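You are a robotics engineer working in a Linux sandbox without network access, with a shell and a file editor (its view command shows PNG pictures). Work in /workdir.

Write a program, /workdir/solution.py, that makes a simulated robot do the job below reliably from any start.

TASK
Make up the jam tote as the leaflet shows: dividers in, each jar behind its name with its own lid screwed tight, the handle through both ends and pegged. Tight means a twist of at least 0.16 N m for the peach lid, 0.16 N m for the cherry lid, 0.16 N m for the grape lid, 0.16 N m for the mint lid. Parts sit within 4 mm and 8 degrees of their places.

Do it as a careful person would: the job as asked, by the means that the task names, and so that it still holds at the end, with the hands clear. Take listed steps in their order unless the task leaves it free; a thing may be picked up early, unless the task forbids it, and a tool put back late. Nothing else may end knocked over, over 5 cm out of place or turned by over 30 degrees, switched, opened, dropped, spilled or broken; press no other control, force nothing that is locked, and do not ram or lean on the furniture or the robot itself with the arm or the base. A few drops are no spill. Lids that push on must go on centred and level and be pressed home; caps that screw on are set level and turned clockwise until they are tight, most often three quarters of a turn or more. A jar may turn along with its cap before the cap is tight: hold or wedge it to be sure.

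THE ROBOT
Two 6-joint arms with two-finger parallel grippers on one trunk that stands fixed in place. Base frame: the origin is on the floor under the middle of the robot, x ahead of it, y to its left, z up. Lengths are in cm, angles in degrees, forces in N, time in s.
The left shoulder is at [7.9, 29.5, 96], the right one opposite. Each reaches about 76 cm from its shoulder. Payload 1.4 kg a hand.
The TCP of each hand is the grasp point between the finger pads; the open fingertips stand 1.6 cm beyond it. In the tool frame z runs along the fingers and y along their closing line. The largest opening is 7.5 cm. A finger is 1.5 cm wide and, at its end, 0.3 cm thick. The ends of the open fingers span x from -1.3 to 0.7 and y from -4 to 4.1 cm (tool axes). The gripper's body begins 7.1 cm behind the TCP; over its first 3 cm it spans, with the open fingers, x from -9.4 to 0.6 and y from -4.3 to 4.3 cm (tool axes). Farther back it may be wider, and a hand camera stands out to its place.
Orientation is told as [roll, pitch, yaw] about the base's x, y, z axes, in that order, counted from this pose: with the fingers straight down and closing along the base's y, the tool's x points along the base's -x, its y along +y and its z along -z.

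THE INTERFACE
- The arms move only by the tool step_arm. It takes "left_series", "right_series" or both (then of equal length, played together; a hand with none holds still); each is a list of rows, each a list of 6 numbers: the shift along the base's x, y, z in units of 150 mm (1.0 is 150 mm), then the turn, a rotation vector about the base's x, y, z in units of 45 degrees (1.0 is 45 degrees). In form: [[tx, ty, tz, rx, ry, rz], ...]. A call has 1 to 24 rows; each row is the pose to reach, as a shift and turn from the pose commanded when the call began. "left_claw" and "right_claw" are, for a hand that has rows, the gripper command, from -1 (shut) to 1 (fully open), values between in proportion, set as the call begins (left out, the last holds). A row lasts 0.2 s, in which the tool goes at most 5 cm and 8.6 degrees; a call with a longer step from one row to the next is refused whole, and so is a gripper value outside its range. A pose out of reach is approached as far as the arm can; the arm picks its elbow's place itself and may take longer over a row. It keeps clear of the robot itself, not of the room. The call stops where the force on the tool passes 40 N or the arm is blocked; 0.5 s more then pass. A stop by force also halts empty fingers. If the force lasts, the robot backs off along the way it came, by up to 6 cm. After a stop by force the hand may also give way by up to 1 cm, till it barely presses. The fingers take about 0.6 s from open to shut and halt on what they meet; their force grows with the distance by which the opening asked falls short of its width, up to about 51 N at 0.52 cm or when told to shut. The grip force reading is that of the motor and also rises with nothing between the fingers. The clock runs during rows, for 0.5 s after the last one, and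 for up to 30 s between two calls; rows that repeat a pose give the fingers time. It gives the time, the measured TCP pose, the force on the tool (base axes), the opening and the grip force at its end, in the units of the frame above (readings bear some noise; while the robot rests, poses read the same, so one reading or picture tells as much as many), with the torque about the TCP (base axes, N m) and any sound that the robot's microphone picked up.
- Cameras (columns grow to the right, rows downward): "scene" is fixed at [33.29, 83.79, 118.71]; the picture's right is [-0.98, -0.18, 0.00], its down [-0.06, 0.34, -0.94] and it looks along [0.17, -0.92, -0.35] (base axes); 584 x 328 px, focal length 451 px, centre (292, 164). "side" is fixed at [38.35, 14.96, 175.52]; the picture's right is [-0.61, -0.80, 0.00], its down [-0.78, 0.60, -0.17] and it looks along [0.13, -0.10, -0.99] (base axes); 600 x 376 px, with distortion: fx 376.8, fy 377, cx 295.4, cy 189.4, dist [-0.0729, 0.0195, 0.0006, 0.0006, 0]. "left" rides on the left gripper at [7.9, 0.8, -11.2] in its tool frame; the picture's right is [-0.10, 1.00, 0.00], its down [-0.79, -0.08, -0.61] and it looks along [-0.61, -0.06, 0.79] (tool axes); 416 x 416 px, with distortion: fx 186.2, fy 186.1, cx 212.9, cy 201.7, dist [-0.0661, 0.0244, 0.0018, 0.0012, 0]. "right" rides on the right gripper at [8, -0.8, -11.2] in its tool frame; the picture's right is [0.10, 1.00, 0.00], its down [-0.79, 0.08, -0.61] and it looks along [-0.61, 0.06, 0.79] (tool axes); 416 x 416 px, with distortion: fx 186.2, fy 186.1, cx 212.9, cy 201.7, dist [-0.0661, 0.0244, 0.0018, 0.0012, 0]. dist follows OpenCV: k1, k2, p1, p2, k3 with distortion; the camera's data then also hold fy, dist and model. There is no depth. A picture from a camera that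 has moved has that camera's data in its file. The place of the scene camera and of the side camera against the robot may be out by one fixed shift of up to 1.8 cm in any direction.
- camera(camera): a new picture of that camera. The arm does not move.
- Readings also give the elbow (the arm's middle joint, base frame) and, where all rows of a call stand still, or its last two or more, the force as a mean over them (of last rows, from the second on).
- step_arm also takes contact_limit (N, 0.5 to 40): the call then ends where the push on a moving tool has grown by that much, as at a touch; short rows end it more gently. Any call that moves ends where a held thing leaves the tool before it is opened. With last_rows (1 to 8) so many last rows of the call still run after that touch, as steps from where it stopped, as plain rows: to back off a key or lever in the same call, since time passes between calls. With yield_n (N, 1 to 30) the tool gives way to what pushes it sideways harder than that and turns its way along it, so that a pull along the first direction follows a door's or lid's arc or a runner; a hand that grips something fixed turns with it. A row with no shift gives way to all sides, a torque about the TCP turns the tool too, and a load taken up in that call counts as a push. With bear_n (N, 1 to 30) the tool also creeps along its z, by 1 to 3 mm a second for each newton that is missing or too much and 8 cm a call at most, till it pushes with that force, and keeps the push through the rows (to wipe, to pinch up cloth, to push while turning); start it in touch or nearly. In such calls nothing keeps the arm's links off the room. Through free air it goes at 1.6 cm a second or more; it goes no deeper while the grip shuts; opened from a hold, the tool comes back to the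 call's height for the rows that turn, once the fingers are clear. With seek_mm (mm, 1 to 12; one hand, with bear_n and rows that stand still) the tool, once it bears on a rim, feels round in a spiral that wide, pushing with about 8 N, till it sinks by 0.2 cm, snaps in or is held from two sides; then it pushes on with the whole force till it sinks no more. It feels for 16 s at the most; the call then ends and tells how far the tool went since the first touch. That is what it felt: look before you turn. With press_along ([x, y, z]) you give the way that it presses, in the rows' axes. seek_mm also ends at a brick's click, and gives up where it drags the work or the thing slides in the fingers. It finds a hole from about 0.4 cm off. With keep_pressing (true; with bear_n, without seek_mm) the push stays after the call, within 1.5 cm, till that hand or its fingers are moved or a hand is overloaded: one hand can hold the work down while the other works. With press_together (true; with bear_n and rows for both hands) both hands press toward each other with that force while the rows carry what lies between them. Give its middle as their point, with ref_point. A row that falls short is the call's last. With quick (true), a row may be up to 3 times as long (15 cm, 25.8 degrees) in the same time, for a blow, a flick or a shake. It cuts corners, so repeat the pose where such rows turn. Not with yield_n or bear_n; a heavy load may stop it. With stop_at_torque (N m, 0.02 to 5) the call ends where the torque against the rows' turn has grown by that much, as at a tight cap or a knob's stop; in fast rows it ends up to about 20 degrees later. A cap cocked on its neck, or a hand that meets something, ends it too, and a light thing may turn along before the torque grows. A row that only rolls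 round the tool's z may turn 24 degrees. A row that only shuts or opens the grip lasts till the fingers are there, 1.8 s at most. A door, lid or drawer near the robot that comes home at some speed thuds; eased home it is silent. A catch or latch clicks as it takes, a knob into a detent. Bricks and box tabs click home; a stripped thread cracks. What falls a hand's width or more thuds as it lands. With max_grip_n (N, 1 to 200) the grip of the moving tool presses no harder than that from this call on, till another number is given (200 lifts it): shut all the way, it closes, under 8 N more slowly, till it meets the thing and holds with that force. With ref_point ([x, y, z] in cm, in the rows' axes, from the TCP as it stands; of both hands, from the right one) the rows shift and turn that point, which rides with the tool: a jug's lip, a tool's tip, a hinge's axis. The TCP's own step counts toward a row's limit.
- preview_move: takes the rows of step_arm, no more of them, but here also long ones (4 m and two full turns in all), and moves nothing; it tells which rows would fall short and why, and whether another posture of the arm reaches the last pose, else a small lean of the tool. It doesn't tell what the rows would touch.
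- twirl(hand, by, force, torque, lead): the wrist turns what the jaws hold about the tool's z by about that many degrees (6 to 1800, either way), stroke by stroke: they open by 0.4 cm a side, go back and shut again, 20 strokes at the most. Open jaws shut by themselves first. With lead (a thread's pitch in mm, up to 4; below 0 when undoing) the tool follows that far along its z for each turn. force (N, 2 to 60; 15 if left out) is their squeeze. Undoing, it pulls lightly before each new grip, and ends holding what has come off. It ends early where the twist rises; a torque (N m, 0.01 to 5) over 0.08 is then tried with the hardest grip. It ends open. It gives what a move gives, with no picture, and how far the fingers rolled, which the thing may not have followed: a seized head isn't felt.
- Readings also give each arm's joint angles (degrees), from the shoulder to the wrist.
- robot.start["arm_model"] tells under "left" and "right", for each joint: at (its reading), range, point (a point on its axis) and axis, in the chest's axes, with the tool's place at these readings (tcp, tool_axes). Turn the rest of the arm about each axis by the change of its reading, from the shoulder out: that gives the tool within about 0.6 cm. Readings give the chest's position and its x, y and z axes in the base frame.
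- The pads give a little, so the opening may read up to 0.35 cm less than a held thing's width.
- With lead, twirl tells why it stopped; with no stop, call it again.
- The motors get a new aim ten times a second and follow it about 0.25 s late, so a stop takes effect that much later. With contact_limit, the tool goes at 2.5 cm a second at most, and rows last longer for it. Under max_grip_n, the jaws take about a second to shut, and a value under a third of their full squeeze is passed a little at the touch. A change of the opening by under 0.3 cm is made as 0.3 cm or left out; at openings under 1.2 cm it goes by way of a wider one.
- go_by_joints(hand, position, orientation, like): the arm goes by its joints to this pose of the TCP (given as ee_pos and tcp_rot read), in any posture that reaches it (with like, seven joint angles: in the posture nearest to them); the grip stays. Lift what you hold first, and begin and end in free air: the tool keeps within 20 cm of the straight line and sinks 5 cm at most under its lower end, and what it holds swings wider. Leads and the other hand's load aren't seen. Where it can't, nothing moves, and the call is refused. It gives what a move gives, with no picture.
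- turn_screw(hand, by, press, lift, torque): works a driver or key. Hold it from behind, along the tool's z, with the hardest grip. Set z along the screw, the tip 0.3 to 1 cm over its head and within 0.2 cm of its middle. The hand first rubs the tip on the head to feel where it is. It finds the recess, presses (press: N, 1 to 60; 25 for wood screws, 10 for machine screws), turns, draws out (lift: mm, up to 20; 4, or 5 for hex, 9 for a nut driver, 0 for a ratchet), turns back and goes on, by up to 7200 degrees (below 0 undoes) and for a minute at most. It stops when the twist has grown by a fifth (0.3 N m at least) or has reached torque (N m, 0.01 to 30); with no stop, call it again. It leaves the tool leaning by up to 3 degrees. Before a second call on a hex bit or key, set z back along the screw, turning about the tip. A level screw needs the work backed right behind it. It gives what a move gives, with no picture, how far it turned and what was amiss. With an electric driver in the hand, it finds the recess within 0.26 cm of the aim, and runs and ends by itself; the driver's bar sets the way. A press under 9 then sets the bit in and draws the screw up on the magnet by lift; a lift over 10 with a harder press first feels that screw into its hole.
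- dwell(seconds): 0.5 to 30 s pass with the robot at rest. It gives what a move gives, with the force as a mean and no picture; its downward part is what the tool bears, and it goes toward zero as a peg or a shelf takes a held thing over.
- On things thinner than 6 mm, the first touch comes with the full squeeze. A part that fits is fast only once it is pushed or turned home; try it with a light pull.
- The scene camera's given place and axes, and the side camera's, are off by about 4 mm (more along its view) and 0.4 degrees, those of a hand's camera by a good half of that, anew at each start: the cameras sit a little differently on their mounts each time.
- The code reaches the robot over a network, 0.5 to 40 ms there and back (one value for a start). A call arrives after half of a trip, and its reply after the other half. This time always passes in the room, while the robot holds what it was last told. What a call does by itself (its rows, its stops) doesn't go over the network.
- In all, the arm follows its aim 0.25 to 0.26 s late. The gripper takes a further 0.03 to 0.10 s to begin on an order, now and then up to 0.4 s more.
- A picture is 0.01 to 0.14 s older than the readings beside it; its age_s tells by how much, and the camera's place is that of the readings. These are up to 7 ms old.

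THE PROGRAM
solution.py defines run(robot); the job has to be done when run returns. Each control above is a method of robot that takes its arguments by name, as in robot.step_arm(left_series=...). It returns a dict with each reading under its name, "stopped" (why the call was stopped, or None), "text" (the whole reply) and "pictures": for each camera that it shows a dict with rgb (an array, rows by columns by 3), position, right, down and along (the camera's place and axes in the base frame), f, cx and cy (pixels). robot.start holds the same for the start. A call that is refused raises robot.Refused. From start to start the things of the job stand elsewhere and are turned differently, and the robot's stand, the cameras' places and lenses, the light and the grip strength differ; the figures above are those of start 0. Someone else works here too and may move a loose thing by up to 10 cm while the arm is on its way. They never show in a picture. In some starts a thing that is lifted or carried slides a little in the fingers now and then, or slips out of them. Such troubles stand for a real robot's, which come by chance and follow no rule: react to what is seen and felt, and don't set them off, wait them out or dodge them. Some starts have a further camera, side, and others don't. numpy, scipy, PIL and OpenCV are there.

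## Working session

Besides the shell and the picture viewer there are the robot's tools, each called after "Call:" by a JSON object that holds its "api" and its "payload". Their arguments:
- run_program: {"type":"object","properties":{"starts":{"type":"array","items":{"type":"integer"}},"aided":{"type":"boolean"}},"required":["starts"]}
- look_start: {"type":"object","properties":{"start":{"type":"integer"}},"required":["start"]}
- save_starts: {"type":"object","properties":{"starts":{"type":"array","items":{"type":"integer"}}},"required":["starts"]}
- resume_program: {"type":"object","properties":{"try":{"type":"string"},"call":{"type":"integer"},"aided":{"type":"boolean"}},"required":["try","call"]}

Start 0 reads:
clock: 0.0
left_ee_pos: [33.22, 21.3, 98.28]
left_tcp_rot: [-0.7, -0.1, -0.4]
left_ft_force: [-0.4, 0.3, 0.3]
left_wrist_torque: [0.01, 0.0, 0.0]
left_finger_gap: 7.51
left_gripper_force: 0.0
left_joint angles: [15.1, 11.9, 0.0, 90.8, 77.0, 89.3, 14.7]
left_elbow: [13.21, 28.1, 121.79]
right_ee_pos: [30.67, -12.4, 98.31]
right_tcp_rot: [0.7, 0.4, 0.7]
right_ft_force: [0.3, 0.3, 0.4]
right_wrist_torque: [0.02, -0.01, 0.01]
right_finger_gap: 7.51
right_gripper_force: 0.1
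right_joint angles: [30.9, 14.9, 0.0, 87.0, 78.1, 89.2, 30.1]
right_elbow: [13.5, -25.51, 121.5]
chest position: [-0.0, 0.0, 96.0]
chest axes: [[1.0, -0.0004, 0.0], [0.0004, 1.0, 0.0], [0.0, 0.0, 1.0]]
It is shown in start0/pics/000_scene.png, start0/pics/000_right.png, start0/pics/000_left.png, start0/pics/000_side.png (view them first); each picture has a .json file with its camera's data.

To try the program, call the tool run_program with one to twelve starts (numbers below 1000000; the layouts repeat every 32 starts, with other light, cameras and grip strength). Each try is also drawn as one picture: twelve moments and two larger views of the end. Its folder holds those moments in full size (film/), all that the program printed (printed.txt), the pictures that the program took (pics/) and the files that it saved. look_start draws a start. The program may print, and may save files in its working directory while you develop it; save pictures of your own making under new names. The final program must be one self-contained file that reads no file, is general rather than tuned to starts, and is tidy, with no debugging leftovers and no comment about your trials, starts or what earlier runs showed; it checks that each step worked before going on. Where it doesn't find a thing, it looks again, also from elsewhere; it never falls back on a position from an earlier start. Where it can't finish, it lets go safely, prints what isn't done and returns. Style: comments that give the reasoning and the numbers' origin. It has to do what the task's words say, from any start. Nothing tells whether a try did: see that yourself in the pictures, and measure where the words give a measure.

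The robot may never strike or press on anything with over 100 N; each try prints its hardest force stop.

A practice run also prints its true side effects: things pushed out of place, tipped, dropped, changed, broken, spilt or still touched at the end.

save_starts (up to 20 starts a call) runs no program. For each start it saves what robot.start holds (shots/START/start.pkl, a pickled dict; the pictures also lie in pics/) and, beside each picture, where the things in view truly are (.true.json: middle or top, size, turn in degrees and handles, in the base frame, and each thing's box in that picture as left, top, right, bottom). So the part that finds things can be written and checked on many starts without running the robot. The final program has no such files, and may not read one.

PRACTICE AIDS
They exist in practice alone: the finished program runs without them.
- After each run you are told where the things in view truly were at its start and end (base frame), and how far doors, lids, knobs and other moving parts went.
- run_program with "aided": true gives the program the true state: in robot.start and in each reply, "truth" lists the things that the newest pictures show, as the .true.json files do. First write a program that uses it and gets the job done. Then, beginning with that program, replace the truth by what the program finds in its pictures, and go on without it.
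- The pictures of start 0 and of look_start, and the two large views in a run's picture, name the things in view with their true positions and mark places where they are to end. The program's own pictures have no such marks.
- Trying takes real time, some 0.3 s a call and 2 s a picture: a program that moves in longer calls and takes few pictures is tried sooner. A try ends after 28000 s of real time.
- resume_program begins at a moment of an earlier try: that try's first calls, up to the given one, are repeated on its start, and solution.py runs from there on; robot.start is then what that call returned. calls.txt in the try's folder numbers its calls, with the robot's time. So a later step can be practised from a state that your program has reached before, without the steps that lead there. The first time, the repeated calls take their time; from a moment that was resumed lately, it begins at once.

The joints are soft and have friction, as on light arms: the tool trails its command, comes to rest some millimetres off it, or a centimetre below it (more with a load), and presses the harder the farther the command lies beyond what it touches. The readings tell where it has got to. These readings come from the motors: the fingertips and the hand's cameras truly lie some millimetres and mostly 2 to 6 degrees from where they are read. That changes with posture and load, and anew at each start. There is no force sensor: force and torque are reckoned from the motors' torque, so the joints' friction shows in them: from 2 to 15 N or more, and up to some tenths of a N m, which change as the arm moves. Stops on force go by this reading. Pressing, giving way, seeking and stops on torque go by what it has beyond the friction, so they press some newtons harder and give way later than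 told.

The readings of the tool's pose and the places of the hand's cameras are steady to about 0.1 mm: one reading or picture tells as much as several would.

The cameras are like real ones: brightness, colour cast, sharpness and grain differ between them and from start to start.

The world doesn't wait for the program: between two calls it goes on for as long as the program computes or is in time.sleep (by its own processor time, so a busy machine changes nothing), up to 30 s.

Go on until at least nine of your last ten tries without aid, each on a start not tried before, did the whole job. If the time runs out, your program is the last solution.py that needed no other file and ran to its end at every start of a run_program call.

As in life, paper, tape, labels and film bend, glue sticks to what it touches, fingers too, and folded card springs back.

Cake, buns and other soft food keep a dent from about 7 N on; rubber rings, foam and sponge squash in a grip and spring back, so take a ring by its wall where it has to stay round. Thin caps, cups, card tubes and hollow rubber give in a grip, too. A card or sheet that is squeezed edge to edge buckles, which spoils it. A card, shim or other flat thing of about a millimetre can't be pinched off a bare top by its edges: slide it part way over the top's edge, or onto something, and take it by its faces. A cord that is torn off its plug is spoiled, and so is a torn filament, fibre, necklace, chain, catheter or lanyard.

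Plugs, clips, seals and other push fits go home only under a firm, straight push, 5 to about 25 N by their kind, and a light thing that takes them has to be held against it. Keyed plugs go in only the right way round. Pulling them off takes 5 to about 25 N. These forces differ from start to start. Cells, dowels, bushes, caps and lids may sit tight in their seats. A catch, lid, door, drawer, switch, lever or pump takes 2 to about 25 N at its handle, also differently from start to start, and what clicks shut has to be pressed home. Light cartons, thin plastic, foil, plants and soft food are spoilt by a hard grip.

```bash
cd /workdir; ls -laR . | head -50; nproc; free -g; python3 -c "import sys, numpy, scipy, cv2, PIL; print(sys.version, numpy.__version__, scipy.__version__, cv2.__version__, PIL.__version__)"; pip list 2>/dev/null | head -80
```

```text
.:
total 16
drwxr-xr-x  4 agent agent 4096 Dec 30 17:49 .
drwxr-xr-x 22 root  root  4096 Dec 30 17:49 ..
drwxr-xr-x  2 agent agent 4096 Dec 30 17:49 pics
drwxr-xr-x  3 agent agent 4096 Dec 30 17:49 start0

./pics:
total 8
drwxr-xr-x 2 agent agent 4096 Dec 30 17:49 .
drwxr-xr-x 4 agent agent 4096 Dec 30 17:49 ..

./start0:
total 12
drwxr-xr-x 3 agent agent 4096 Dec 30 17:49 .
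drwxr-xr-x 4 agent agent 4096 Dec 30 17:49 ..
drwxr-xr-x 2 agent agent 4096 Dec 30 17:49 pics

./start0/pics:
total 1216
drwxr-xr-x 2 agent agent   4096 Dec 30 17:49 .
drwxr-xr-x 3 agent agent   4096 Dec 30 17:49 ..
-rw-r--r-- 1 agent agent    274 Jan  1  1970 000_left.json
-rw-r--r-- 1 agent agent 255458 Jan  1  1970 000_left.png
-rw-r--r-- 1 agent agent    275 Jan  1  1970 000_right.json
-rw-r--r-- 1 agent agent 263930 Jan  1  1970 000_right.png
-rw-r--r-- 1 agent agent    193 Jan  1  1970 000_scene.json
-rw-r--r-- 1 agent agent 348641 Jan  1  1970 000_scene.png
-rw-r--r-- 1 agent agent    274 Jan  1  1970 000_side.json
-rw-r--r-- 1 agent agent 341822 Jan  1  1970 000_side.png
2
               total        used        free      shared  buff/cache   available
Mem:               3           0           3           0           0           3
Swap:              0           0           0
3.13.15 (main, Aug  5 2026, 12:25:43) [GCC 15.3.0] 2.3.5 1.16.1 4.12.0 12.3.0
```

View /workdir/start0/pics/000_scene.png

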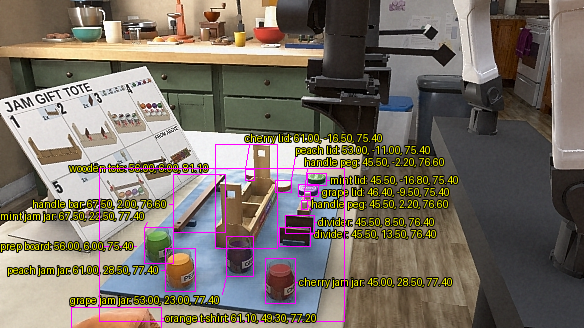

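View /workdir/start0/pics/000_side.png

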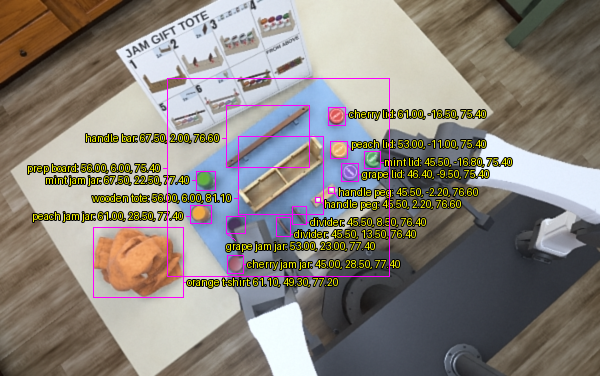

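View /workdir/start0/pics/000_left.png

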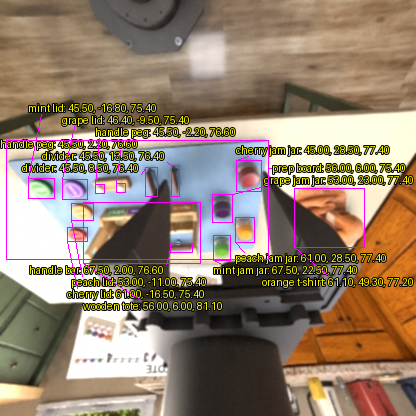

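View /workdir/start0/pics/000_right.png

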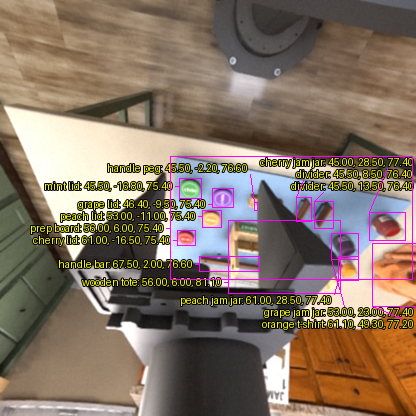

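Call:
{"api": "save_starts", "payload": {"starts": [0,1,2,3,4,5,6,7,8,9,10,11,12,13,14,15]}}

```text
shots/0: start.pkl, pics/000_scene.true.json, pics/000_right.true.json, pics/000_left.true.json, pics/000_side.true.json
shots/1: start.pkl, pics/000_scene.true.json, pics/000_right.true.json, pics/000_left.true.json, pics/000_side.true.json
shots/2: start.pkl, pics/000_scene.true.json, pics/000_right.true.json, pics/000_left.true.json, pics/000_side.true.json
shots/3: start.pkl, pics/000_scene.true.json, pics/000_right.true.json, pics/000_left.true.json, pics/000_side.true.json
shots/4: start.pkl, pics/000_scene.true.json, pics/000_right.true.json, pics/000_left.true.json, pics/000_side.true.json
shots/5: start.pkl, pics/000_scene.true.json, pics/000_right.true.json, pics/000_left.true.json, pics/000_side.true.json
shots/6: start.pkl, pics/000_scene.true.json, pics/000_right.true.json, pics/000_left.true.json, pics/000_side.true.json
shots/7: start.pkl, pics/000_scene.true.json, pics/000_right.true.json, pics/000_left.true.json, pics/000_side.true.json
shots/8: start.pkl, pics/000_scene.true.json, pics/000_right.true.json, pics/000_left.true.json, pics/000_side.true.json
shots/9: start.pkl, pics/000_scene.true.json, pics/000_right.true.json, pics/000_left.true.json, pics/000_side.true.json
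shots/10: start.pkl, pics/000_scene.true.json, pics/000_right.true.json, pics/000_left.true.json, pics/000_side.true.json
shots/11: start.pkl, pics/000_scene.true.json, pics/000_right.true.json, pics/000_left.true.json, pics/000_side.true.json
shots/12: start.pkl, pics/000_scene.true.json, pics/000_right.true.json, pics/000_left.true.json, pics/000_side.true.json
shots/13: start.pkl, pics/000_scene.true.json, pics/000_right.true.json, pics/000_left.true.json, pics/000_side.true.json
shots/14: start.pkl, pics/000_scene.true.json, pics/000_right.true.json, pics/000_left.true.json, pics/000_side.true.json
shots/15: start.pkl, pics/000_scene.true.json, pics/000_right.true.json, pics/000_left.true.json, pics/000_side.true.json
```

```bash
cd /workdir; cat start0/pics/*.json; ls -R shots | head -40; which gcc g++ cc clang; python3 -m pip list 2>/dev/null; ls $(python3 -c "import numpy,os;print(os.path.dirname(os.path.dirname(numpy.__file__)))")
```

```text
{"position": [25.24, 22.4, 109.43], "right": [0.1064, 0.9943, -0.0131], "down": [0.7853, -0.0759, 0.6144], "along": [0.6099, -0.0757, -0.7889], "f": 186.2, "cx": 212.9, "cy": 201.7, "fy": 186.1, "dist": [-0.0661, 0.0244, 0.0018, 0.0012, 0], "model": "radial", "age_s": 0.03}{"position": [22.87, -13.37, 109.65], "right": [-0.1081, 0.9941, 0.0127], "down": [0.7906, 0.0781, 0.6073], "along": [0.6027, 0.0757, -0.7943], "f": 186.2, "cx": 212.9, "cy": 201.7, "fy": 186.1, "dist": [-0.0661, 0.0244, 0.0018, 0.0012, 0], "model": "radial", "age_s": 0.033}{"position": [33.29, 83.79, 118.71], "right": [-0.9829, -0.184, 0.0], "down": [-0.0644, 0.344, -0.9367], "along": [0.1724, -0.9208, -0.35], "f": 450.6, "cx": 292.0, "cy": 164.0, "age_s": 0.102}{"position": [38.35, 14.96, 175.52], "right": [-0.6065, -0.7951, 0.0], "down": [-0.7842, 0.5982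, -0.1653], "along": [0.1314, -0.1002, -0.9863], "f": 376.8, "cx": 295.4, "cy": 189.4, "fy": 377.0, "dist": [-0.0729, 0.0195, 0.0006, 0.0006, 0], "model": "radial", "age_s": 0.06}shots:
0
1
10
11
12
13
14
15
2
3
4
5
6
7
8
9

shots/0:
pics
start.pkl

shots/0/pics:
000_left.json
000_left.png
000_left.true.json
000_right.json
000_right.png
000_right.true.json
000_scene.json
000_scene.png
000_scene.true.json
000_side.json
000_side.png
000_side.true.json

shots/1:
pics
start.pkl

OpenGL
PIL
__pycache__
absl
absl_py-2.2.2.dist-info
etils
etils-1.12.0.dist-info
fsspec
fsspec-2024.12.0.dist-info
glfw
glfw-2.10.0.dist-info
importlib_resources
importlib_resources-6.4.4.dist-info
mujoco
mujoco-3.10.0.dist-info
mujoco.libs
numpy
numpy-2.3.5.dist-info
numpy.libs
pillow-12.3.0.dist-info
pillow.libs
pyopengl-3.1.10.dist-info
scipy
scipy-1.16.1.dist-info
scipy.libs
typing_extensions-4.15.0.dist-info
typing_extensions.py
zipp
zipp-3.21.0.dist-infowhich: no gcc in (/usr/local/sbin:/usr/local/bin:/usr/sbin:/usr/bin:/sbin:/bin)
which: no g++ in (/usr/local/sbin:/usr/local/bin:/usr/sbin:/usr/bin:/sbin:/bin)
which: no cc in (/usr/local/sbin:/usr/local/bin:/usr/sbin:/usr/bin:/sbin:/bin)
which: no clang in (/usr/local/sbin:/usr/local/bin:/usr/sbin:/usr/bin:/sbin:/bin)
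```

Call:
{"api": "save_starts", "payload": {"starts": [16,17,18,19,20,21,22,23,24,25,26,27,28,29,30,31]}}

```text
shots/16: start.pkl, pics/000_scene.true.json, pics/000_right.true.json, pics/000_left.true.json, pics/000_side.true.json
shots/17: start.pkl, pics/000_scene.true.json, pics/000_right.true.json, pics/000_left.true.json, pics/000_side.true.json
shots/18: start.pkl, pics/000_scene.true.json, pics/000_right.true.json, pics/000_left.true.json, pics/000_side.true.json
shots/19: start.pkl, pics/000_scene.true.json, pics/000_right.true.json, pics/000_left.true.json, pics/000_side.true.json
shots/20: start.pkl, pics/000_scene.true.json, pics/000_right.true.json, pics/000_left.true.json, pics/000_side.true.json
shots/21: start.pkl, pics/000_scene.true.json, pics/000_right.true.json, pics/000_left.true.json, pics/000_side.true.json
shots/22: start.pkl, pics/000_scene.true.json, pics/000_right.true.json, pics/000_left.true.json, pics/000_side.true.json
shots/23: start.pkl, pics/000_scene.true.json, pics/000_right.true.json, pics/000_left.true.json, pics/000_side.true.json
shots/24: start.pkl, pics/000_scene.true.json, pics/000_right.true.json, pics/000_left.true.json, pics/000_side.true.json
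shots/25: start.pkl, pics/000_scene.true.json, pics/000_right.true.json, pics/000_left.true.json, pics/000_side.true.json
shots/26: start.pkl, pics/000_scene.true.json, pics/000_right.true.json, pics/000_left.true.json, pics/000_side.true.json
shots/27: start.pkl, pics/000_scene.true.json, pics/000_right.true.json, pics/000_left.true.json, pics/000_side.true.json
shots/28: start.pkl, pics/000_scene.true.json, pics/000_right.true.json, pics/000_left.true.json, pics/000_side.true.json
shots/29: start.pkl, pics/000_scene.true.json, pics/000_right.true.json, pics/000_left.true.json, pics/000_side.true.json
shots/30: start.pkl, pics/000_scene.true.json, pics/000_right.true.json, pics/000_left.true.json, pics/000_side.true.json
shots/31: start.pkl, pics/000_scene.true.json, pics/000_right.true.json, pics/000_left.true.json, pics/000_side.true.json
```

```bash
cd /workdir; cat shots/0/pics/000_side.true.json; echo; python3 -c "
import pickle
d=pickle.load(open('shots/0/start.pkl','rb'))
for k,v in d.items():
    if k!='pictures': print(k,':',v)
for k,v in d['pictures'].items():
    print(k,{a:(b if a!='rgb' else b.shape) for a,b in v.items()})
"
```

```text
{"time_s": 0.0, "things": [{"name": "divider", "centre": [45.5, 13.5, 76.4], "size": [0.4, 5.6, 3.2], "yaw": -90.0, "tilt": 0, "foot_top_z": [74.8, 78.0], "box": [276, 217, 290, 236]}, {"name": "divider", "centre": [45.5, 8.5, 76.4], "size": [0.4, 5.6, 3.2], "yaw": -90.0, "tilt": 0, "foot_top_z": [74.8, 78.0], "box": [292, 206, 306, 224]}, {"name": "peach jam jar", "centre": [61.0, 28.5, 77.4], "size": [4.4, 4.4, 5.2], "yaw": -90.0, "tilt": 0, "foot_top_z": [74.8, 80.0], "box": [190, 205, 211, 223]}, {"name": "cherry jam jar", "centre": [45.0, 28.5, 77.4], "size": [4.4, 4.4, 5.2], "yaw": -90.0, "tilt": 0, "foot_top_z": [74.8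, 80.0], "box": [227, 255, 243, 273]}, {"name": "grape jam jar", "centre": [53.0, 23.0, 77.4], "size": [4.4, 4.4, 5.2], "yaw": -90.0, "tilt": 0, "foot_top_z": [74.8, 80.0], "box": [226, 216, 245, 233]}, {"name": "mint jam jar", "centre": [67.5, 22.5, 77.4], "size": [4.4, 4.4, 5.2], "yaw": -90.0, "tilt": 0, "foot_top_z": [74.8, 80.0], "box": [196, 171, 215, 190]}, {"name": "handle bar", "centre": [67.5, 2.0, 76.6], "size": [27.4, 1.4, 1.2], "yaw": -90.0, "tilt": 0, "foot_top_z": [76.0, 77.2], "box": [226, 105, 309, 167]}, {"name": "handle peg", "centre": [45.5, 2.2, 76.6], "size": [1.3, 1.3, 3.3], "yaw": -90.0, "tilt": 0, "foot_top_z": [75.0, 78.3], "box": [315, 197, 320, 202]}, {"name": "handle peg", "centre": [45.5, -2.2, 76.6], "size": [1.3, 1.3, 3.3], "yaw": -90.0, "tilt": 0, "foot_top_z": [75.0, 78.3], "box": [328, 187, 334, 193]}, {"name": "peach lid", "centre": [53.0, -11.0, 75.4], "size": [4.6, 4.6, 1.2], "yaw": -90.0, "tilt": 0, "foot_top_z": [74.8, 76.0], "box": [330, 141, 347, 158]}, {"name": "cherry lid", "centre": [61.0, -16.5, 75.4], "size": [4.6, 4.6, 1.2], "yaw": -90.0, "tilt": 0, "foot_top_z": [74.8, 76.0], "box": [328, 107, 345, 125]}, {"name": "grape lid", "centre": [46.4, -9.5, 75.4], "size": [4.6, 4.6, 1.2], "yaw": -173.0, "tilt": 0, "foot_top_z": [74.8, 76.0], "box": [341, 163, 358, 181]}, {"name": "mint lid", "centre": [45.5, -16.8, 75.4], "size": [4.6, 4.6, 1.2], "yaw": -90.0, "tilt": 0, "foot_top_z": [74.8, 76.0], "box": [364, 151, 380, 168]}, {"name": "wooden tote", "centre": [56.0, 6.0, 81.1], "size": [22.4, 6.5, 12.6], "yaw": -90.0, "tilt": 0, "foot_top_z": [74.8, 87.4], "box": [238, 136, 323, 214]}, {"name": "prep board", "centre": [56.0, 6.0, 75.4], "size": [53.0, 34.0, 2.8], "yaw": -90.0, "tilt": 0, "foot_top_z": [74.0, 76.8], "box": [167, 78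, 389, 276]}, {"name": "orange t-shirt", "centre": [61.1, 49.3, 77.2], "corners": [[56.0, 39.2, 74.4], [72.9, 54.0, 74.8], [65.5, 59.1, 74.2], [51.2, 42.2, 74.4]], "top_z": 85.1, "own_corners": [[61.6, 41.4, 74.1], [60.7, 48.6, 74.1], [70.9, 54.2, 74.1], [53.4, 43.8, 74.1]], "lies_open": 0.21, "neck": [63.3, 57.7, 74.5], "box": [93, 227, 183, 297]}]}
stopped : None
text : clock: 0.0
left_ee_pos: [33.22, 21.3, 98.28]
left_tcp_rot: [-0.7, -0.1, -0.4]
left_ft_force: [-0.4, 0.3, 0.3]
left_wrist_torque: [0.01, 0.0, 0.0]
left_finger_gap: 7.51
left_gripper_force: 0.0
left_joint angles: [15.1, 11.9, 0.0, 90.8, 77.0, 89.3, 14.7]
left_elbow: [13.21, 28.1, 121.79]
right_ee_pos: [30.67, -12.4, 98.31]
right_tcp_rot: [0.7, 0.4, 0.7]
right_ft_force: [0.3, 0.3, 0.4]
right_wrist_torque: [0.02, -0.01, 0.01]
right_finger_gap: 7.51
right_gripper_force: 0.1
right_joint angles: [30.9, 14.9, 0.0, 87.0, 78.1, 89.2, 30.1]
right_elbow: [13.5, -25.51, 121.5]
chest position: [-0.0, 0.0, 96.0]
chest axes: [[1.0, -0.0004, 0.0], [0.0004, 1.0, 0.0], [0.0, 0.0, 1.0]]
clock : 0.0
left_ee_pos : [33.22, 21.3, 98.28]
left_tcp_rot : [-0.7, -0.1, -0.4]
left_ft_force : [-0.4, 0.3, 0.3]
left_wrist_torque : [0.01, 0.0, 0.0]
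left_finger_gap : 7.51
left_gripper_force : 0.0
left_joint angles : [15.1, 11.9, 0.0, 90.8, 77.0, 89.3, 14.7]
left_elbow : [13.21, 28.1, 121.79]
right_ee_pos : [30.67, -12.4, 98.31]
right_tcp_rot : [0.7, 0.4, 0.7]
right_ft_force : [0.3, 0.3, 0.4]
right_wrist_torque : [0.02, -0.01, 0.01]
right_finger_gap : 7.51
right_gripper_force : 0.1
right_joint angles : [30.9, 14.9, 0.0, 87.0, 78.1, 89.2, 30.1]
right_elbow : [13.5, -25.51, 121.5]
chest position : [-0.0, 0.0, 96.0]
chest axes : [[1.0, -0.0004, 0.0], [0.0004, 1.0, 0.0], [0.0, 0.0, 1.0]]
arm_model : {'left': {'at': [15.09, 11.91, 0.0, 90.76, 77.05, 89.32, 14.67], 'range': [[-148.0, 173.0], [-88.0, 118.0], [0.0, 0.0], [2.0, 175.0], [-88.0, 88.0], [2.0, 178.0], [-118.0, 118.0]], 'point': [[6.0, 30.0, -4.09], [7.93, 29.48, 0.0], [7.93, 29.48, 0.0], [13.19, 28.06, 25.83], [37.54, 21.49, 26.31], [41.39, 20.46, 18.93], [37.58, 21.44, 15.38]], 'axis': [[0.0, 0.0, -1.0], [0.2603, 0.9655, 0.0], [0.0, 0.0, 0.0], [0.2603, 0.9655, 0.0], [0.2603, 0.9655, 0.0], [0.9655, -0.2603, 0.005], [-0.0017, 0.0127, 0.9999]], 'slides': [False, False, False, False, False, False, False], 'tcp': [33.2, 21.31, 2.28], 'tool_axes': [[-1.0, 0.0072, -0.0018], [0.0073, 0.9999, -0.0127], [0.0017, -0.0127, -0.9999]]}, 'right': {'at': [30.85, 14.94, 0.0, 86.98, 78.06, 89.17, 30.14], 'range': [[-148.0, 173.0], [-88.0, 118.0], [0.0, 0.0], [2.0, 175.0], [-88.0, 88.0], [2.0, 178.0], [-118.0, 118.0]], 'point': [[6.0, -30.0, -4.09], [7.72, -28.97, 0.0], [7.72, -28.97, 0.0], [13.56, -25.48, 25.51], [35.2, -12.55, 26.32], [38.6, -10.53, 18.92], [35.18, -12.51, 15.39]], 'axis': [[0.0, 0.0, 1.0], [-0.5128, 0.8585, 0.0], [0.0, 0.0, 0.0], [-0.5128, 0.8585, 0.0], [-0.5128, 0.8585, 0.0], [-0.8585, -0.5128, -0.0004], [-0.0071, 0.0127, -0.9999]], 'slides': [False, False, False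, False, False, False, False], 'tcp': [30.69, -12.4, 2.32], 'tool_axes': [[-0.9999, -0.0125, 0.0069], [-0.0124, 0.9998, 0.0128], [-0.0071, 0.0127, -0.9999]]}}
scene {'position': array([ 33.29,  83.79, 118.71]), 'right': array([-0.9829, -0.184 ,  0.    ]), 'down': array([-0.0644,  0.344 , -0.9367]), 'along': array([ 0.1724, -0.9208, -0.35  ]), 'f': 450.6, 'cx': 292.0, 'cy': 164.0, 'age_s': 0.102, 'rgb': (328, 584, 3)}
right {'position': array([ 22.87, -13.37, 109.65]), 'right': array([-0.1081,  0.9941,  0.0127]), 'down': array([0.7906, 0.0781, 0.6073]), 'along': array([ 0.6027,  0.0757, -0.7943]), 'f': 186.2, 'cx': 212.9, 'cy': 201.7, 'fy': 186.1, 'dist': array([-0.0661,  0.0244,  0.0018,  0.0012,  0.    ]), 'model': 'radial', 'age_s': 0.033, 'rgb': (416, 416, 3)}
left {'position': array([ 25.24,  22.4 , 109.43]), 'right': array([ 0.1064,  0.9943, -0.0131]), 'down': array([ 0.7853, -0.0759,  0.6144]), 'along': array([ 0.6099, -0.0757, -0.7889]), 'f': 186.2, 'cx': 212.9, 'cy': 201.7, 'fy': 186.1, 'dist': array([-0.0661,  0.0244,  0.0018,  0.0012,  0.    ]), 'model': 'radial', 'age_s': 0.03, 'rgb': (416, 416, 3)}
side {'position': array([ 38.35,  14.96, 175.52]), 'right': array([-0.6065, -0.7951,  0.    ]), 'down': array([-0.7842,  0.5982, -0.1653]), 'along': array([ 0.1314, -0.1002, -0.9863]), 'f': 376.8, 'cx': 295.4, 'cy': 189.4, 'fy': 377.0, 'dist': array([-0.0729,  0.0195,  0.0006,  0.0006,  0.    ]), 'model': 'radial', 'age_s': 0.06, 'rgb': (376, 600, 3)}
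```

```bash
cd /workdir; mkdir -p tmp tools; cat > tools/summ.py <<'E'
import json,glob,pickle
for s in range(32):
    d=pickle.load(open(f'shots/{s}/start.pkl','rb'))
    th={}
    for f in sorted(glob.glob(f'shots/{s}/pics/*.true.json')):
        for t in json.load(open(f))['things']:
            th[(t['name'],tuple(t['centre']))]=t
    print('==',s,list(d['pictures']), 'scene',d['pictures']['scene']['position'],d['pictures']['scene']['rgb'].shape, d['pictures']['left']['rgb'].shape, d['pictures']['left']['f'],d['left_ee_pos'],d['right_ee_pos'],d['chest position'])
    if s<6:
      for k,t in sorted(th.items()):
        print('   ',t['name'],t['centre'],t.get('size'),t.get('yaw'),t.get('tilt'),t.get('foot_top_z'))
E
python3 tools/summ.py
python3 -c "
from PIL import Image
im=Image.open('shots/0/pics/000_scene.png'); im.resize((im.width*3,im.height*3),Image.LANCZOS).save('tmp/a.png')
im=Image.open('shots/0/pics/000_side.png').crop((100,0,420,290)); im.resize((im.width*4,im.height*4),Image.LANCZOS).save('tmp/b.png')
"
```

```text
== 0 ['scene', 'right', 'left', 'side'] scene [ 33.29  83.79 118.71] (328, 584, 3) (416, 416, 3) 186.2 [33.22, 21.3, 98.28] [30.67, -12.4, 98.31] [-0.0, 0.0, 96.0]
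    cherry jam jar [45.0, 28.5, 77.4] [4.4, 4.4, 5.2] -90.0 0 [74.8, 80.0]
    cherry lid [61.0, -16.5, 75.4] [4.6, 4.6, 1.2] -90.0 0 [74.8, 76.0]
    divider [45.5, 8.5, 76.4] [0.4, 5.6, 3.2] -90.0 0 [74.8, 78.0]
    divider [45.5, 13.5, 76.4] [0.4, 5.6, 3.2] -90.0 0 [74.8, 78.0]
    grape jam jar [53.0, 23.0, 77.4] [4.4, 4.4, 5.2] -90.0 0 [74.8, 80.0]
    grape lid [46.4, -9.5, 75.4] [4.6, 4.6, 1.2] -173.0 0 [74.8, 76.0]
    handle bar [67.5, 2.0, 76.6] [27.4, 1.4, 1.2] -90.0 0 [76.0, 77.2]
    handle peg [45.5, -2.2, 76.6] [1.3, 1.3, 3.3] -90.0 0 [75.0, 78.3]
    handle peg [45.5, 2.2, 76.6] [1.3, 1.3, 3.3] -90.0 0 [75.0, 78.3]
    mint jam jar [67.5, 22.5, 77.4] [4.4, 4.4, 5.2] -90.0 0 [74.8, 80.0]
    mint lid [45.5, -16.8, 75.4] [4.6, 4.6, 1.2] -90.0 0 [74.8, 76.0]
    orange t-shirt [61.1, 49.3, 77.2] None None None None
    peach jam jar [61.0, 28.5, 77.4] [4.4, 4.4, 5.2] -90.0 0 [74.8, 80.0]
    peach lid [53.0, -11.0, 75.4] [4.6, 4.6, 1.2] -90.0 0 [74.8, 76.0]
    prep board [56.0, 6.0, 75.4] [53.0, 34.0, 2.8] -90.0 0 [74.0, 76.8]
    wooden tote [56.0, 6.0, 81.1] [22.4, 6.5, 12.6] -90.0 0 [74.8, 87.4]
== 1 ['scene', 'right', 'left', 'side'] scene [   9.67 -101.5   132.77] (328, 584, 3) (416, 416, 3) 186.2 [27.93, 43.5, 98.02] [32.65, -22.18, 98.26] [-0.01, -0.0, 96.0]
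    cherry jam jar [43.7, 17.3, 77.4] [4.4, 4.4, 5.2] -106.0 0 [74.8, 80.0]
    cherry lid [61.0, -26.5, 75.4] [4.6, 4.6, 1.2] -90.0 0 [74.8, 76.0]
    divider [45.5, -1.5, 76.4] [0.4, 5.6, 3.2] -90.0 0 [74.8, 78.0]
    divider [45.5, 3.5, 76.4] [0.4, 5.6, 3.2] -90.0 0 [74.8, 78.0]
    grape jam jar [53.0, 13.0, 77.4] [4.4, 4.4, 5.2] -90.0 0 [74.8, 80.0]
    grape lid [44.5, -19.0, 75.4] [4.6, 4.6, 1.2] -90.0 0 [74.8, 76.0]
    handle bar [67.5, -8.0, 76.6] [27.4, 1.4, 1.2] -90.0 0 [76.0, 77.2]
    handle peg [45.5, -12.2, 76.6] [1.3, 1.3, 3.3] -90.0 0 [75.0, 78.3]
    handle peg [45.5, -7.8, 76.6] [1.3, 1.3, 3.3] -90.0 0 [75.0, 78.3]
    mint jam jar [67.5, 12.5, 77.4] [4.4, 4.4, 5.2] -90.0 0 [74.8, 80.0]
    mint lid [45.5, -26.8, 75.4] [4.6, 4.6, 1.2] -90.0 0 [74.8, 76.0]
    orange t-shirt [61.1, 39.3, 77.2] None None None None
    peach jam jar [61.0, 18.5, 77.4] [4.4, 4.4, 5.2] -90.0 0 [74.8, 80.0]
    peach lid [53.0, -21.0, 75.4] [4.6, 4.6, 1.2] -90.0 0 [74.8, 76.0]
    prep board [56.0, -4.0, 75.4] [53.0, 34.0, 2.8] -90.0 0 [74.0, 76.8]
    wooden tote [56.0, -4.0, 81.1] [22.4, 6.5, 12.6] -90.0 0 [74.8, 87.4]
== 2 ['scene', 'right', 'left', 'side'] scene [ 16.94 -67.86 119.21] (328, 584, 3) (416, 416, 3) 186.2 [27.92, 43.54, 97.96] [30.18, -13.87, 101.28] [-0.0, 0.01, 96.0]
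    cherry jam jar [45.0, 18.5, 77.4] [4.4, 4.4, 5.2] -90.0 0 [74.8, 80.0]
    cherry lid [61.0, -26.5, 75.4] [4.6, 4.6, 1.2] -90.0 0 [74.8, 76.0]
    divider [45.5, -1.5, 76.4] [0.4, 5.6, 3.2] -90.0 0 [74.8, 78.0]
    divider [45.5, 3.5, 76.4] [0.4, 5.6, 3.2] -90.0 0 [74.8, 78.0]
    grape jam jar [53.1, 11.4, 77.4] [4.4, 4.4, 5.2] 81.0 0 [74.8, 80.0]
    grape lid [46.1, -20.1, 75.4] [4.6, 4.6, 1.2] 139.0 0 [74.8, 76.0]
    handle bar [67.5, -8.0, 76.6] [27.4, 1.4, 1.2] -90.0 0 [76.0, 77.2]
    handle peg [45.5, -12.2, 76.6] [1.3, 1.3, 3.3] -90.0 0 [75.0, 78.3]
    handle peg [45.5, -7.8, 76.6] [1.3, 1.3, 3.3] -90.0 0 [75.0, 78.3]
    mint jam jar [67.5, 12.5, 77.4] [4.4, 4.4, 5.2] -90.0 0 [74.8, 80.0]
    mint lid [45.5, -26.8, 75.4] [4.6, 4.6, 1.2] -90.0 0 [74.8, 76.0]
    orange t-shirt [61.1, 39.3, 77.2] None None None None
    peach jam jar [61.0, 18.5, 77.4] [4.4, 4.4, 5.2] -90.0 0 [74.8, 80.0]
    peach lid [53.0, -21.0, 75.4] [4.6, 4.6, 1.2] -90.0 0 [74.8, 76.0]
    prep board [56.0, -4.0, 75.4] [53.0, 34.0, 2.8] -90.0 0 [74.0, 76.8]
    wooden tote [56.0, -4.0, 81.1] [22.4, 6.5, 12.6] -90.0 0 [74.8, 87.4]
== 3 ['scene', 'right', 'left', 'side'] scene [  1.8   63.25 120.51] (328, 584, 3) (416, 416, 3) 186.2 [28.45, 17.43, 101.12] [27.14, -44.83, 97.79] [0.0, -0.01, 96.01]
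    cherry jam jar [44.5, 27.1, 77.4] [4.4, 4.4, 5.2] 159.0 0 [74.8, 80.0]
    cherry lid [61.0, -16.5, 75.4] [4.6, 4.6, 1.2] -90.0 0 [74.8, 76.0]
    divider [45.5, 8.5, 76.4] [0.4, 5.6, 3.2] -90.0 0 [74.8, 78.0]
    divider [45.5, 13.5, 76.4] [0.4, 5.6, 3.2] -90.0 0 [74.8, 78.0]
    grape jam jar [53.0, 23.0, 77.4] [4.4, 4.4, 5.2] -90.0 0 [74.8, 80.0]
    grape lid [44.5, -9.0, 75.4] [4.6, 4.6, 1.2] -90.0 0 [74.8, 76.0]
    handle bar [67.5, 2.0, 76.6] [27.4, 1.4, 1.2] -90.0 0 [76.0, 77.2]
    handle peg [45.5, -2.2, 76.6] [1.3, 1.3, 3.3] -90.0 0 [75.0, 78.3]
    handle peg [45.5, 2.2, 76.6] [1.3, 1.3, 3.3] -90.0 0 [75.0, 78.3]
    mint jam jar [67.5, 22.5, 77.4] [4.4, 4.4, 5.2] -90.0 0 [74.8, 80.0]
    mint lid [45.5, -16.8, 75.4] [4.6, 4.6, 1.2] -90.0 0 [74.8, 76.0]
    peach jam jar [61.0, 28.5, 77.4] [4.4, 4.4, 5.2] -90.0 0 [74.8, 80.0]
    peach lid [53.0, -11.0, 75.4] [4.6, 4.6, 1.2] -90.0 0 [74.8, 76.0]
    prep board [56.0, 6.0, 75.4] [53.0, 34.0, 2.8] -90.0 0 [74.0, 76.8]
    wooden tote [56.0, 6.0, 81.1] [22.4, 6.5, 12.6] -90.0 0 [74.8, 87.4]
== 4 ['scene', 'right', 'left', 'side'] scene [ 53.87 -81.86 121.03] (328, 584, 3) (416, 416, 3) 186.2 [28.07, 43.57, 98.12] [30.25, -14.07, 101.91] [0.01, -0.0, 96.0]
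    cherry jam jar [45.0, 18.5, 77.4] [4.4, 4.4, 5.2] -90.0 0 [74.8, 80.0]
    cherry lid [61.0, -26.5, 75.4] [4.6, 4.6, 1.2] -90.0 0 [74.8, 76.0]
    divider [45.5, -1.5, 76.4] [0.4, 5.6, 3.2] -90.0 0 [74.8, 78.0]
    divider [45.5, 3.5, 76.4] [0.4, 5.6, 3.2] -90.0 0 [74.8, 78.0]
    grape jam jar [53.9, 11.6, 77.4] [4.4, 4.4, 5.2] -111.0 0 [74.8, 80.0]
    grape lid [44.5, -19.0, 75.4] [4.6, 4.6, 1.2] -90.0 0 [74.8, 76.0]
    handle bar [67.5, -8.0, 76.6] [27.4, 1.4, 1.2] -90.0 0 [76.0, 77.2]
    handle peg [45.2, -6.1, 76.6] [1.3, 1.3, 3.3] -98.0 1 [75.0, 78.3]
    handle peg [45.5, -12.2, 76.6] [1.3, 1.3, 3.3] -90.0 0 [75.0, 78.3]
    mint jam jar [68.2, 11.8, 77.4] [4.4, 4.4, 5.2] -31.0 0 [74.8, 80.0]
    mint lid [45.5, -26.8, 75.4] [4.6, 4.6, 1.2] -90.0 0 [74.8, 76.0]
    orange t-shirt [61.1, 39.3, 77.2] None None None None
    peach jam jar [61.0, 18.5, 77.4] [4.4, 4.4, 5.2] -90.0 0 [74.8, 80.0]
    peach lid [53.0, -21.0, 75.4] [4.6, 4.6, 1.2] -90.0 0 [74.8, 76.0]
    prep board [56.0, -4.0, 75.4] [53.0, 34.0, 2.8] -90.0 0 [74.0, 76.8]
    wooden tote [56.0, -4.0, 81.1] [22.4, 6.5, 12.6] -90.0 0 [74.8, 87.4]
== 5 ['scene', 'right', 'left', 'side'] scene [ 28.26 -94.95 108.63] (328, 584, 3) (416, 416, 3) 186.2 [27.88, 43.34, 98.1] [24.34, -48.67, 98.03] [-0.01, -0.0, 95.99]
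    cherry jam jar [45.0, 18.5, 77.4] [4.4, 4.4, 5.2] -90.0 0 [74.8, 80.0]
    cherry lid [61.0, -26.5, 75.4] [4.6, 4.6, 1.2] -90.0 0 [74.8, 76.0]
    divider [45.5, -1.5, 76.4] [0.4, 5.6, 3.2] -90.0 0 [74.8, 78.0]
    divider [45.5, 3.5, 76.4] [0.4, 5.6, 3.2] -90.0 0 [74.8, 78.0]
    grape jam jar [53.0, 13.0, 77.4] [4.4, 4.4, 5.2] -90.0 0 [74.8, 80.0]
    grape lid [43.2, -18.3, 75.4] [4.6, 4.6, 1.2] -60.0 0 [74.8, 76.0]
    handle bar [67.5, -8.0, 76.6] [27.4, 1.4, 1.2] -90.0 0 [76.0, 77.2]
    handle peg [44.9, -5.9, 76.6] [1.3, 1.3, 3.3] -75.0 9 [74.8, 78.3]
    handle peg [45.5, -12.2, 76.6] [1.3, 1.3, 3.3] -90.0 0 [75.0, 78.3]
    mint jam jar [67.5, 12.5, 77.4] [4.4, 4.4, 5.2] -90.0 0 [74.8, 80.0]
    mint lid [45.5, -26.8, 75.4] [4.6, 4.6, 1.2] -90.0 0 [74.8, 76.0]
    orange t-shirt [61.1, 39.3, 77.2] None None None None
    peach jam jar [61.0, 18.5, 77.4] [4.4, 4.4, 5.2] -90.0 0 [74.8, 80.0]
    peach lid [53.0, -21.0, 75.4] [4.6, 4.6, 1.2] -90.0 0 [74.8, 76.0]
== 6 ['scene', 'right', 'left', 'side'] scene [ 42.05 -77.39 126.  ] (328, 584, 3) (416, 416, 3) 186.2 [28.33, 43.66, 102.09] [27.55, -18.88, 102.22] [-0.0, -0.02, 95.99]
== 7 ['scene', 'right', 'left', 'side'] scene [ -6.46 -96.13 121.01] (328, 584, 3) (416, 416, 3) 186.2 [27.96, 43.6, 98.08] [32.09, -22.8, 98.23] [0.0, -0.02, 96.01]
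== 8 ['scene', 'right', 'left', 'side'] scene [ 49.24 -91.71 131.58] (328, 584, 3) (416, 416, 3) 186.2 [27.9, 44.04, 98.01] [24.54, -48.58, 102.0] [-0.0, -0.0, 96.0]
== 9 ['scene', 'right', 'left', 'side'] scene [  32.61 -125.15  138.53] (328, 584, 3) (416, 416, 3) 186.2 [27.75, 43.3, 98.04] [24.36, -48.59, 98.03] [-0.0, -0.0, 95.99]
== 10 ['scene', 'right', 'left', 'side'] scene [  8.37 -72.41 120.4 ] (328, 584, 3) (416, 416, 3) 186.2 [29.04, 41.68, 98.07] [31.58, -23.61, 98.31] [0.02, -0.01, 96.0]
== 11 ['scene', 'right', 'left', 'side'] scene [ 15.77 -71.31 123.26] (328, 584, 3) (416, 416, 3) 186.2 [27.7, 43.57, 98.1] [27.99, -18.05, 103.11] [-0.0, 0.0, 96.0]
== 12 ['scene', 'right', 'left', 'side'] scene [ 40.83  89.46 121.33] (328, 584, 3) (416, 416, 3) 186.2 [29.12, 41.62, 98.13] [21.91, -49.51, 103.07] [0.0, -0.01, 96.01]
== 13 ['scene', 'right', 'left', 'side'] scene [ 37.99 -70.39 115.06] (328, 584, 3) (416, 416, 3) 186.2 [25.21, 47.45, 97.94] [31.09, -11.6, 98.3] [-0.01, 0.02, 96.01]
== 14 ['scene', 'right', 'left', 'side'] scene [  0.51 117.47 116.62] (328, 584, 3) (416, 416, 3) 186.2 [26.71, 45.65, 98.12] [26.13, -46.99, 98.6] [0.01, -0.01, 96.0]
== 15 ['scene', 'right', 'left', 'side'] scene [-21.96 -91.72 119.74] (328, 584, 3) (416, 416, 3) 186.2 [29.02, 41.43, 98.26] [31.19, -24.05, 98.33] [0.01, -0.01, 96.01]
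== 16 ['scene', 'right', 'left', 'side'] scene [ 17.23 -70.93 108.58] (328, 584, 3) (416, 416, 3) 186.2 [28.13, 43.72, 98.02] [29.24, -16.11, 98.27] [-0.01, 0.01, 96.0]
== 17 ['scene', 'right', 'left', 'side'] scene [   4.08 -103.46  130.57] (328, 584, 3) (416, 416, 3) 186.2 [29.0, 41.68, 98.16] [32.45, -22.5, 100.93] [0.0, -0.01, 96.0]
== 18 ['scene', 'right', 'left', 'side'] scene [ 27.6  -91.93 114.46] (328, 584, 3) (416, 416, 3) 186.2 [26.63, 45.34, 97.9] [25.65, -46.93, 100.09] [0.01, 0.01, 96.0]
== 19 ['scene', 'right', 'left', 'side'] scene [ 20.18 -70.71 113.84] (328, 584, 3) (416, 416, 3) 186.2 [27.59, 43.53, 98.03] [29.95, -14.5, 98.34] [0.0, 0.0, 95.99]
== 20 ['scene', 'right', 'left', 'side'] scene [ 13.89 -63.34 124.11] (328, 584, 3) (416, 416, 3) 186.2 [30.12, 14.68, 102.69] [24.88, -11.82, 102.95] [0.01, 0.01, 95.99]
== 21 ['scene', 'right', 'left', 'side'] scene [-14.46  71.99 109.99] (328, 584, 3) (416, 416, 3) 186.2 [25.07, 47.85, 102.12] [27.39, -44.66, 98.09] [0.01, -0.0, 95.99]
== 22 ['scene', 'right', 'left', 'side'] scene [-28.13  93.97 115.39] (328, 584, 3) (416, 416, 3) 186.2 [29.11, 16.26, 101.41] [27.52, -44.83, 102.67] [-0.02, 0.0, 95.98]
== 23 ['scene', 'right', 'left', 'side'] scene [  11.95 -111.46  123.57] (328, 584, 3) (416, 416, 3) 186.2 [31.83, 10.65, 98.29] [32.96, -21.51, 98.26] [-0.0, 0.01, 95.98]
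== 24 ['scene', 'right', 'left', 'side'] scene [  7.98 -75.6  106.33] (328, 584, 3) (416, 416, 3) 186.2 [30.86, 12.35, 98.3] [28.41, -17.38, 101.0] [0.01, 0.0, 95.99]
== 25 ['scene', 'right', 'left', 'side'] scene [ 18.94 -71.05 123.48] (328, 584, 3) (416, 416, 3) 186.2 [27.89, 43.81, 97.92] [28.74, -16.97, 98.28] [0.01, -0.01, 96.0]
== 26 ['scene', 'right', 'left', 'side'] scene [   0.29 -119.5   115.56] (328, 584, 3) (416, 416, 3) 186.2 [33.79, 20.87, 98.33] [27.46, -44.78, 100.18] [-0.01, -0.0, 96.01]
== 27 ['scene', 'right', 'left', 'side'] scene [-12.07 -73.7  111.2 ] (328, 584, 3) (416, 416, 3) 186.2 [28.15, 43.5, 98.25] [24.23, -48.65, 100.49] [-0.0, 0.01, 96.0]
== 28 ['scene', 'right', 'left', 'side'] scene [ 36.08 -75.78 117.62] (328, 584, 3) (416, 416, 3) 186.2 [28.03, 43.79, 97.99] [34.77, -24.15, 98.3] [-0.0, -0.0, 95.99]
== 29 ['scene', 'right', 'left', 'side'] scene [ 23.61 -95.39 107.29] (328, 584, 3) (416, 416, 3) 186.2 [29.19, 41.55, 98.05] [22.28, -50.27, 102.57] [-0.0, -0.01, 96.0]
== 30 ['scene', 'right', 'left', 'side'] scene [  -8.7  -102.2   118.55] (328, 584, 3) (416, 416, 3) 186.2 [28.9, 41.68, 98.06] [28.49, -17.38, 101.87] [-0.01, 0.01, 95.99]
== 31 ['scene', 'right', 'left', 'side'] scene [  9.67 -61.42 115.04] (328, 584, 3) (416, 416, 3) 186.2 [26.48, 45.73, 98.11] [30.73, -12.7, 98.31] [0.0, 0.0, 96.0]
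```

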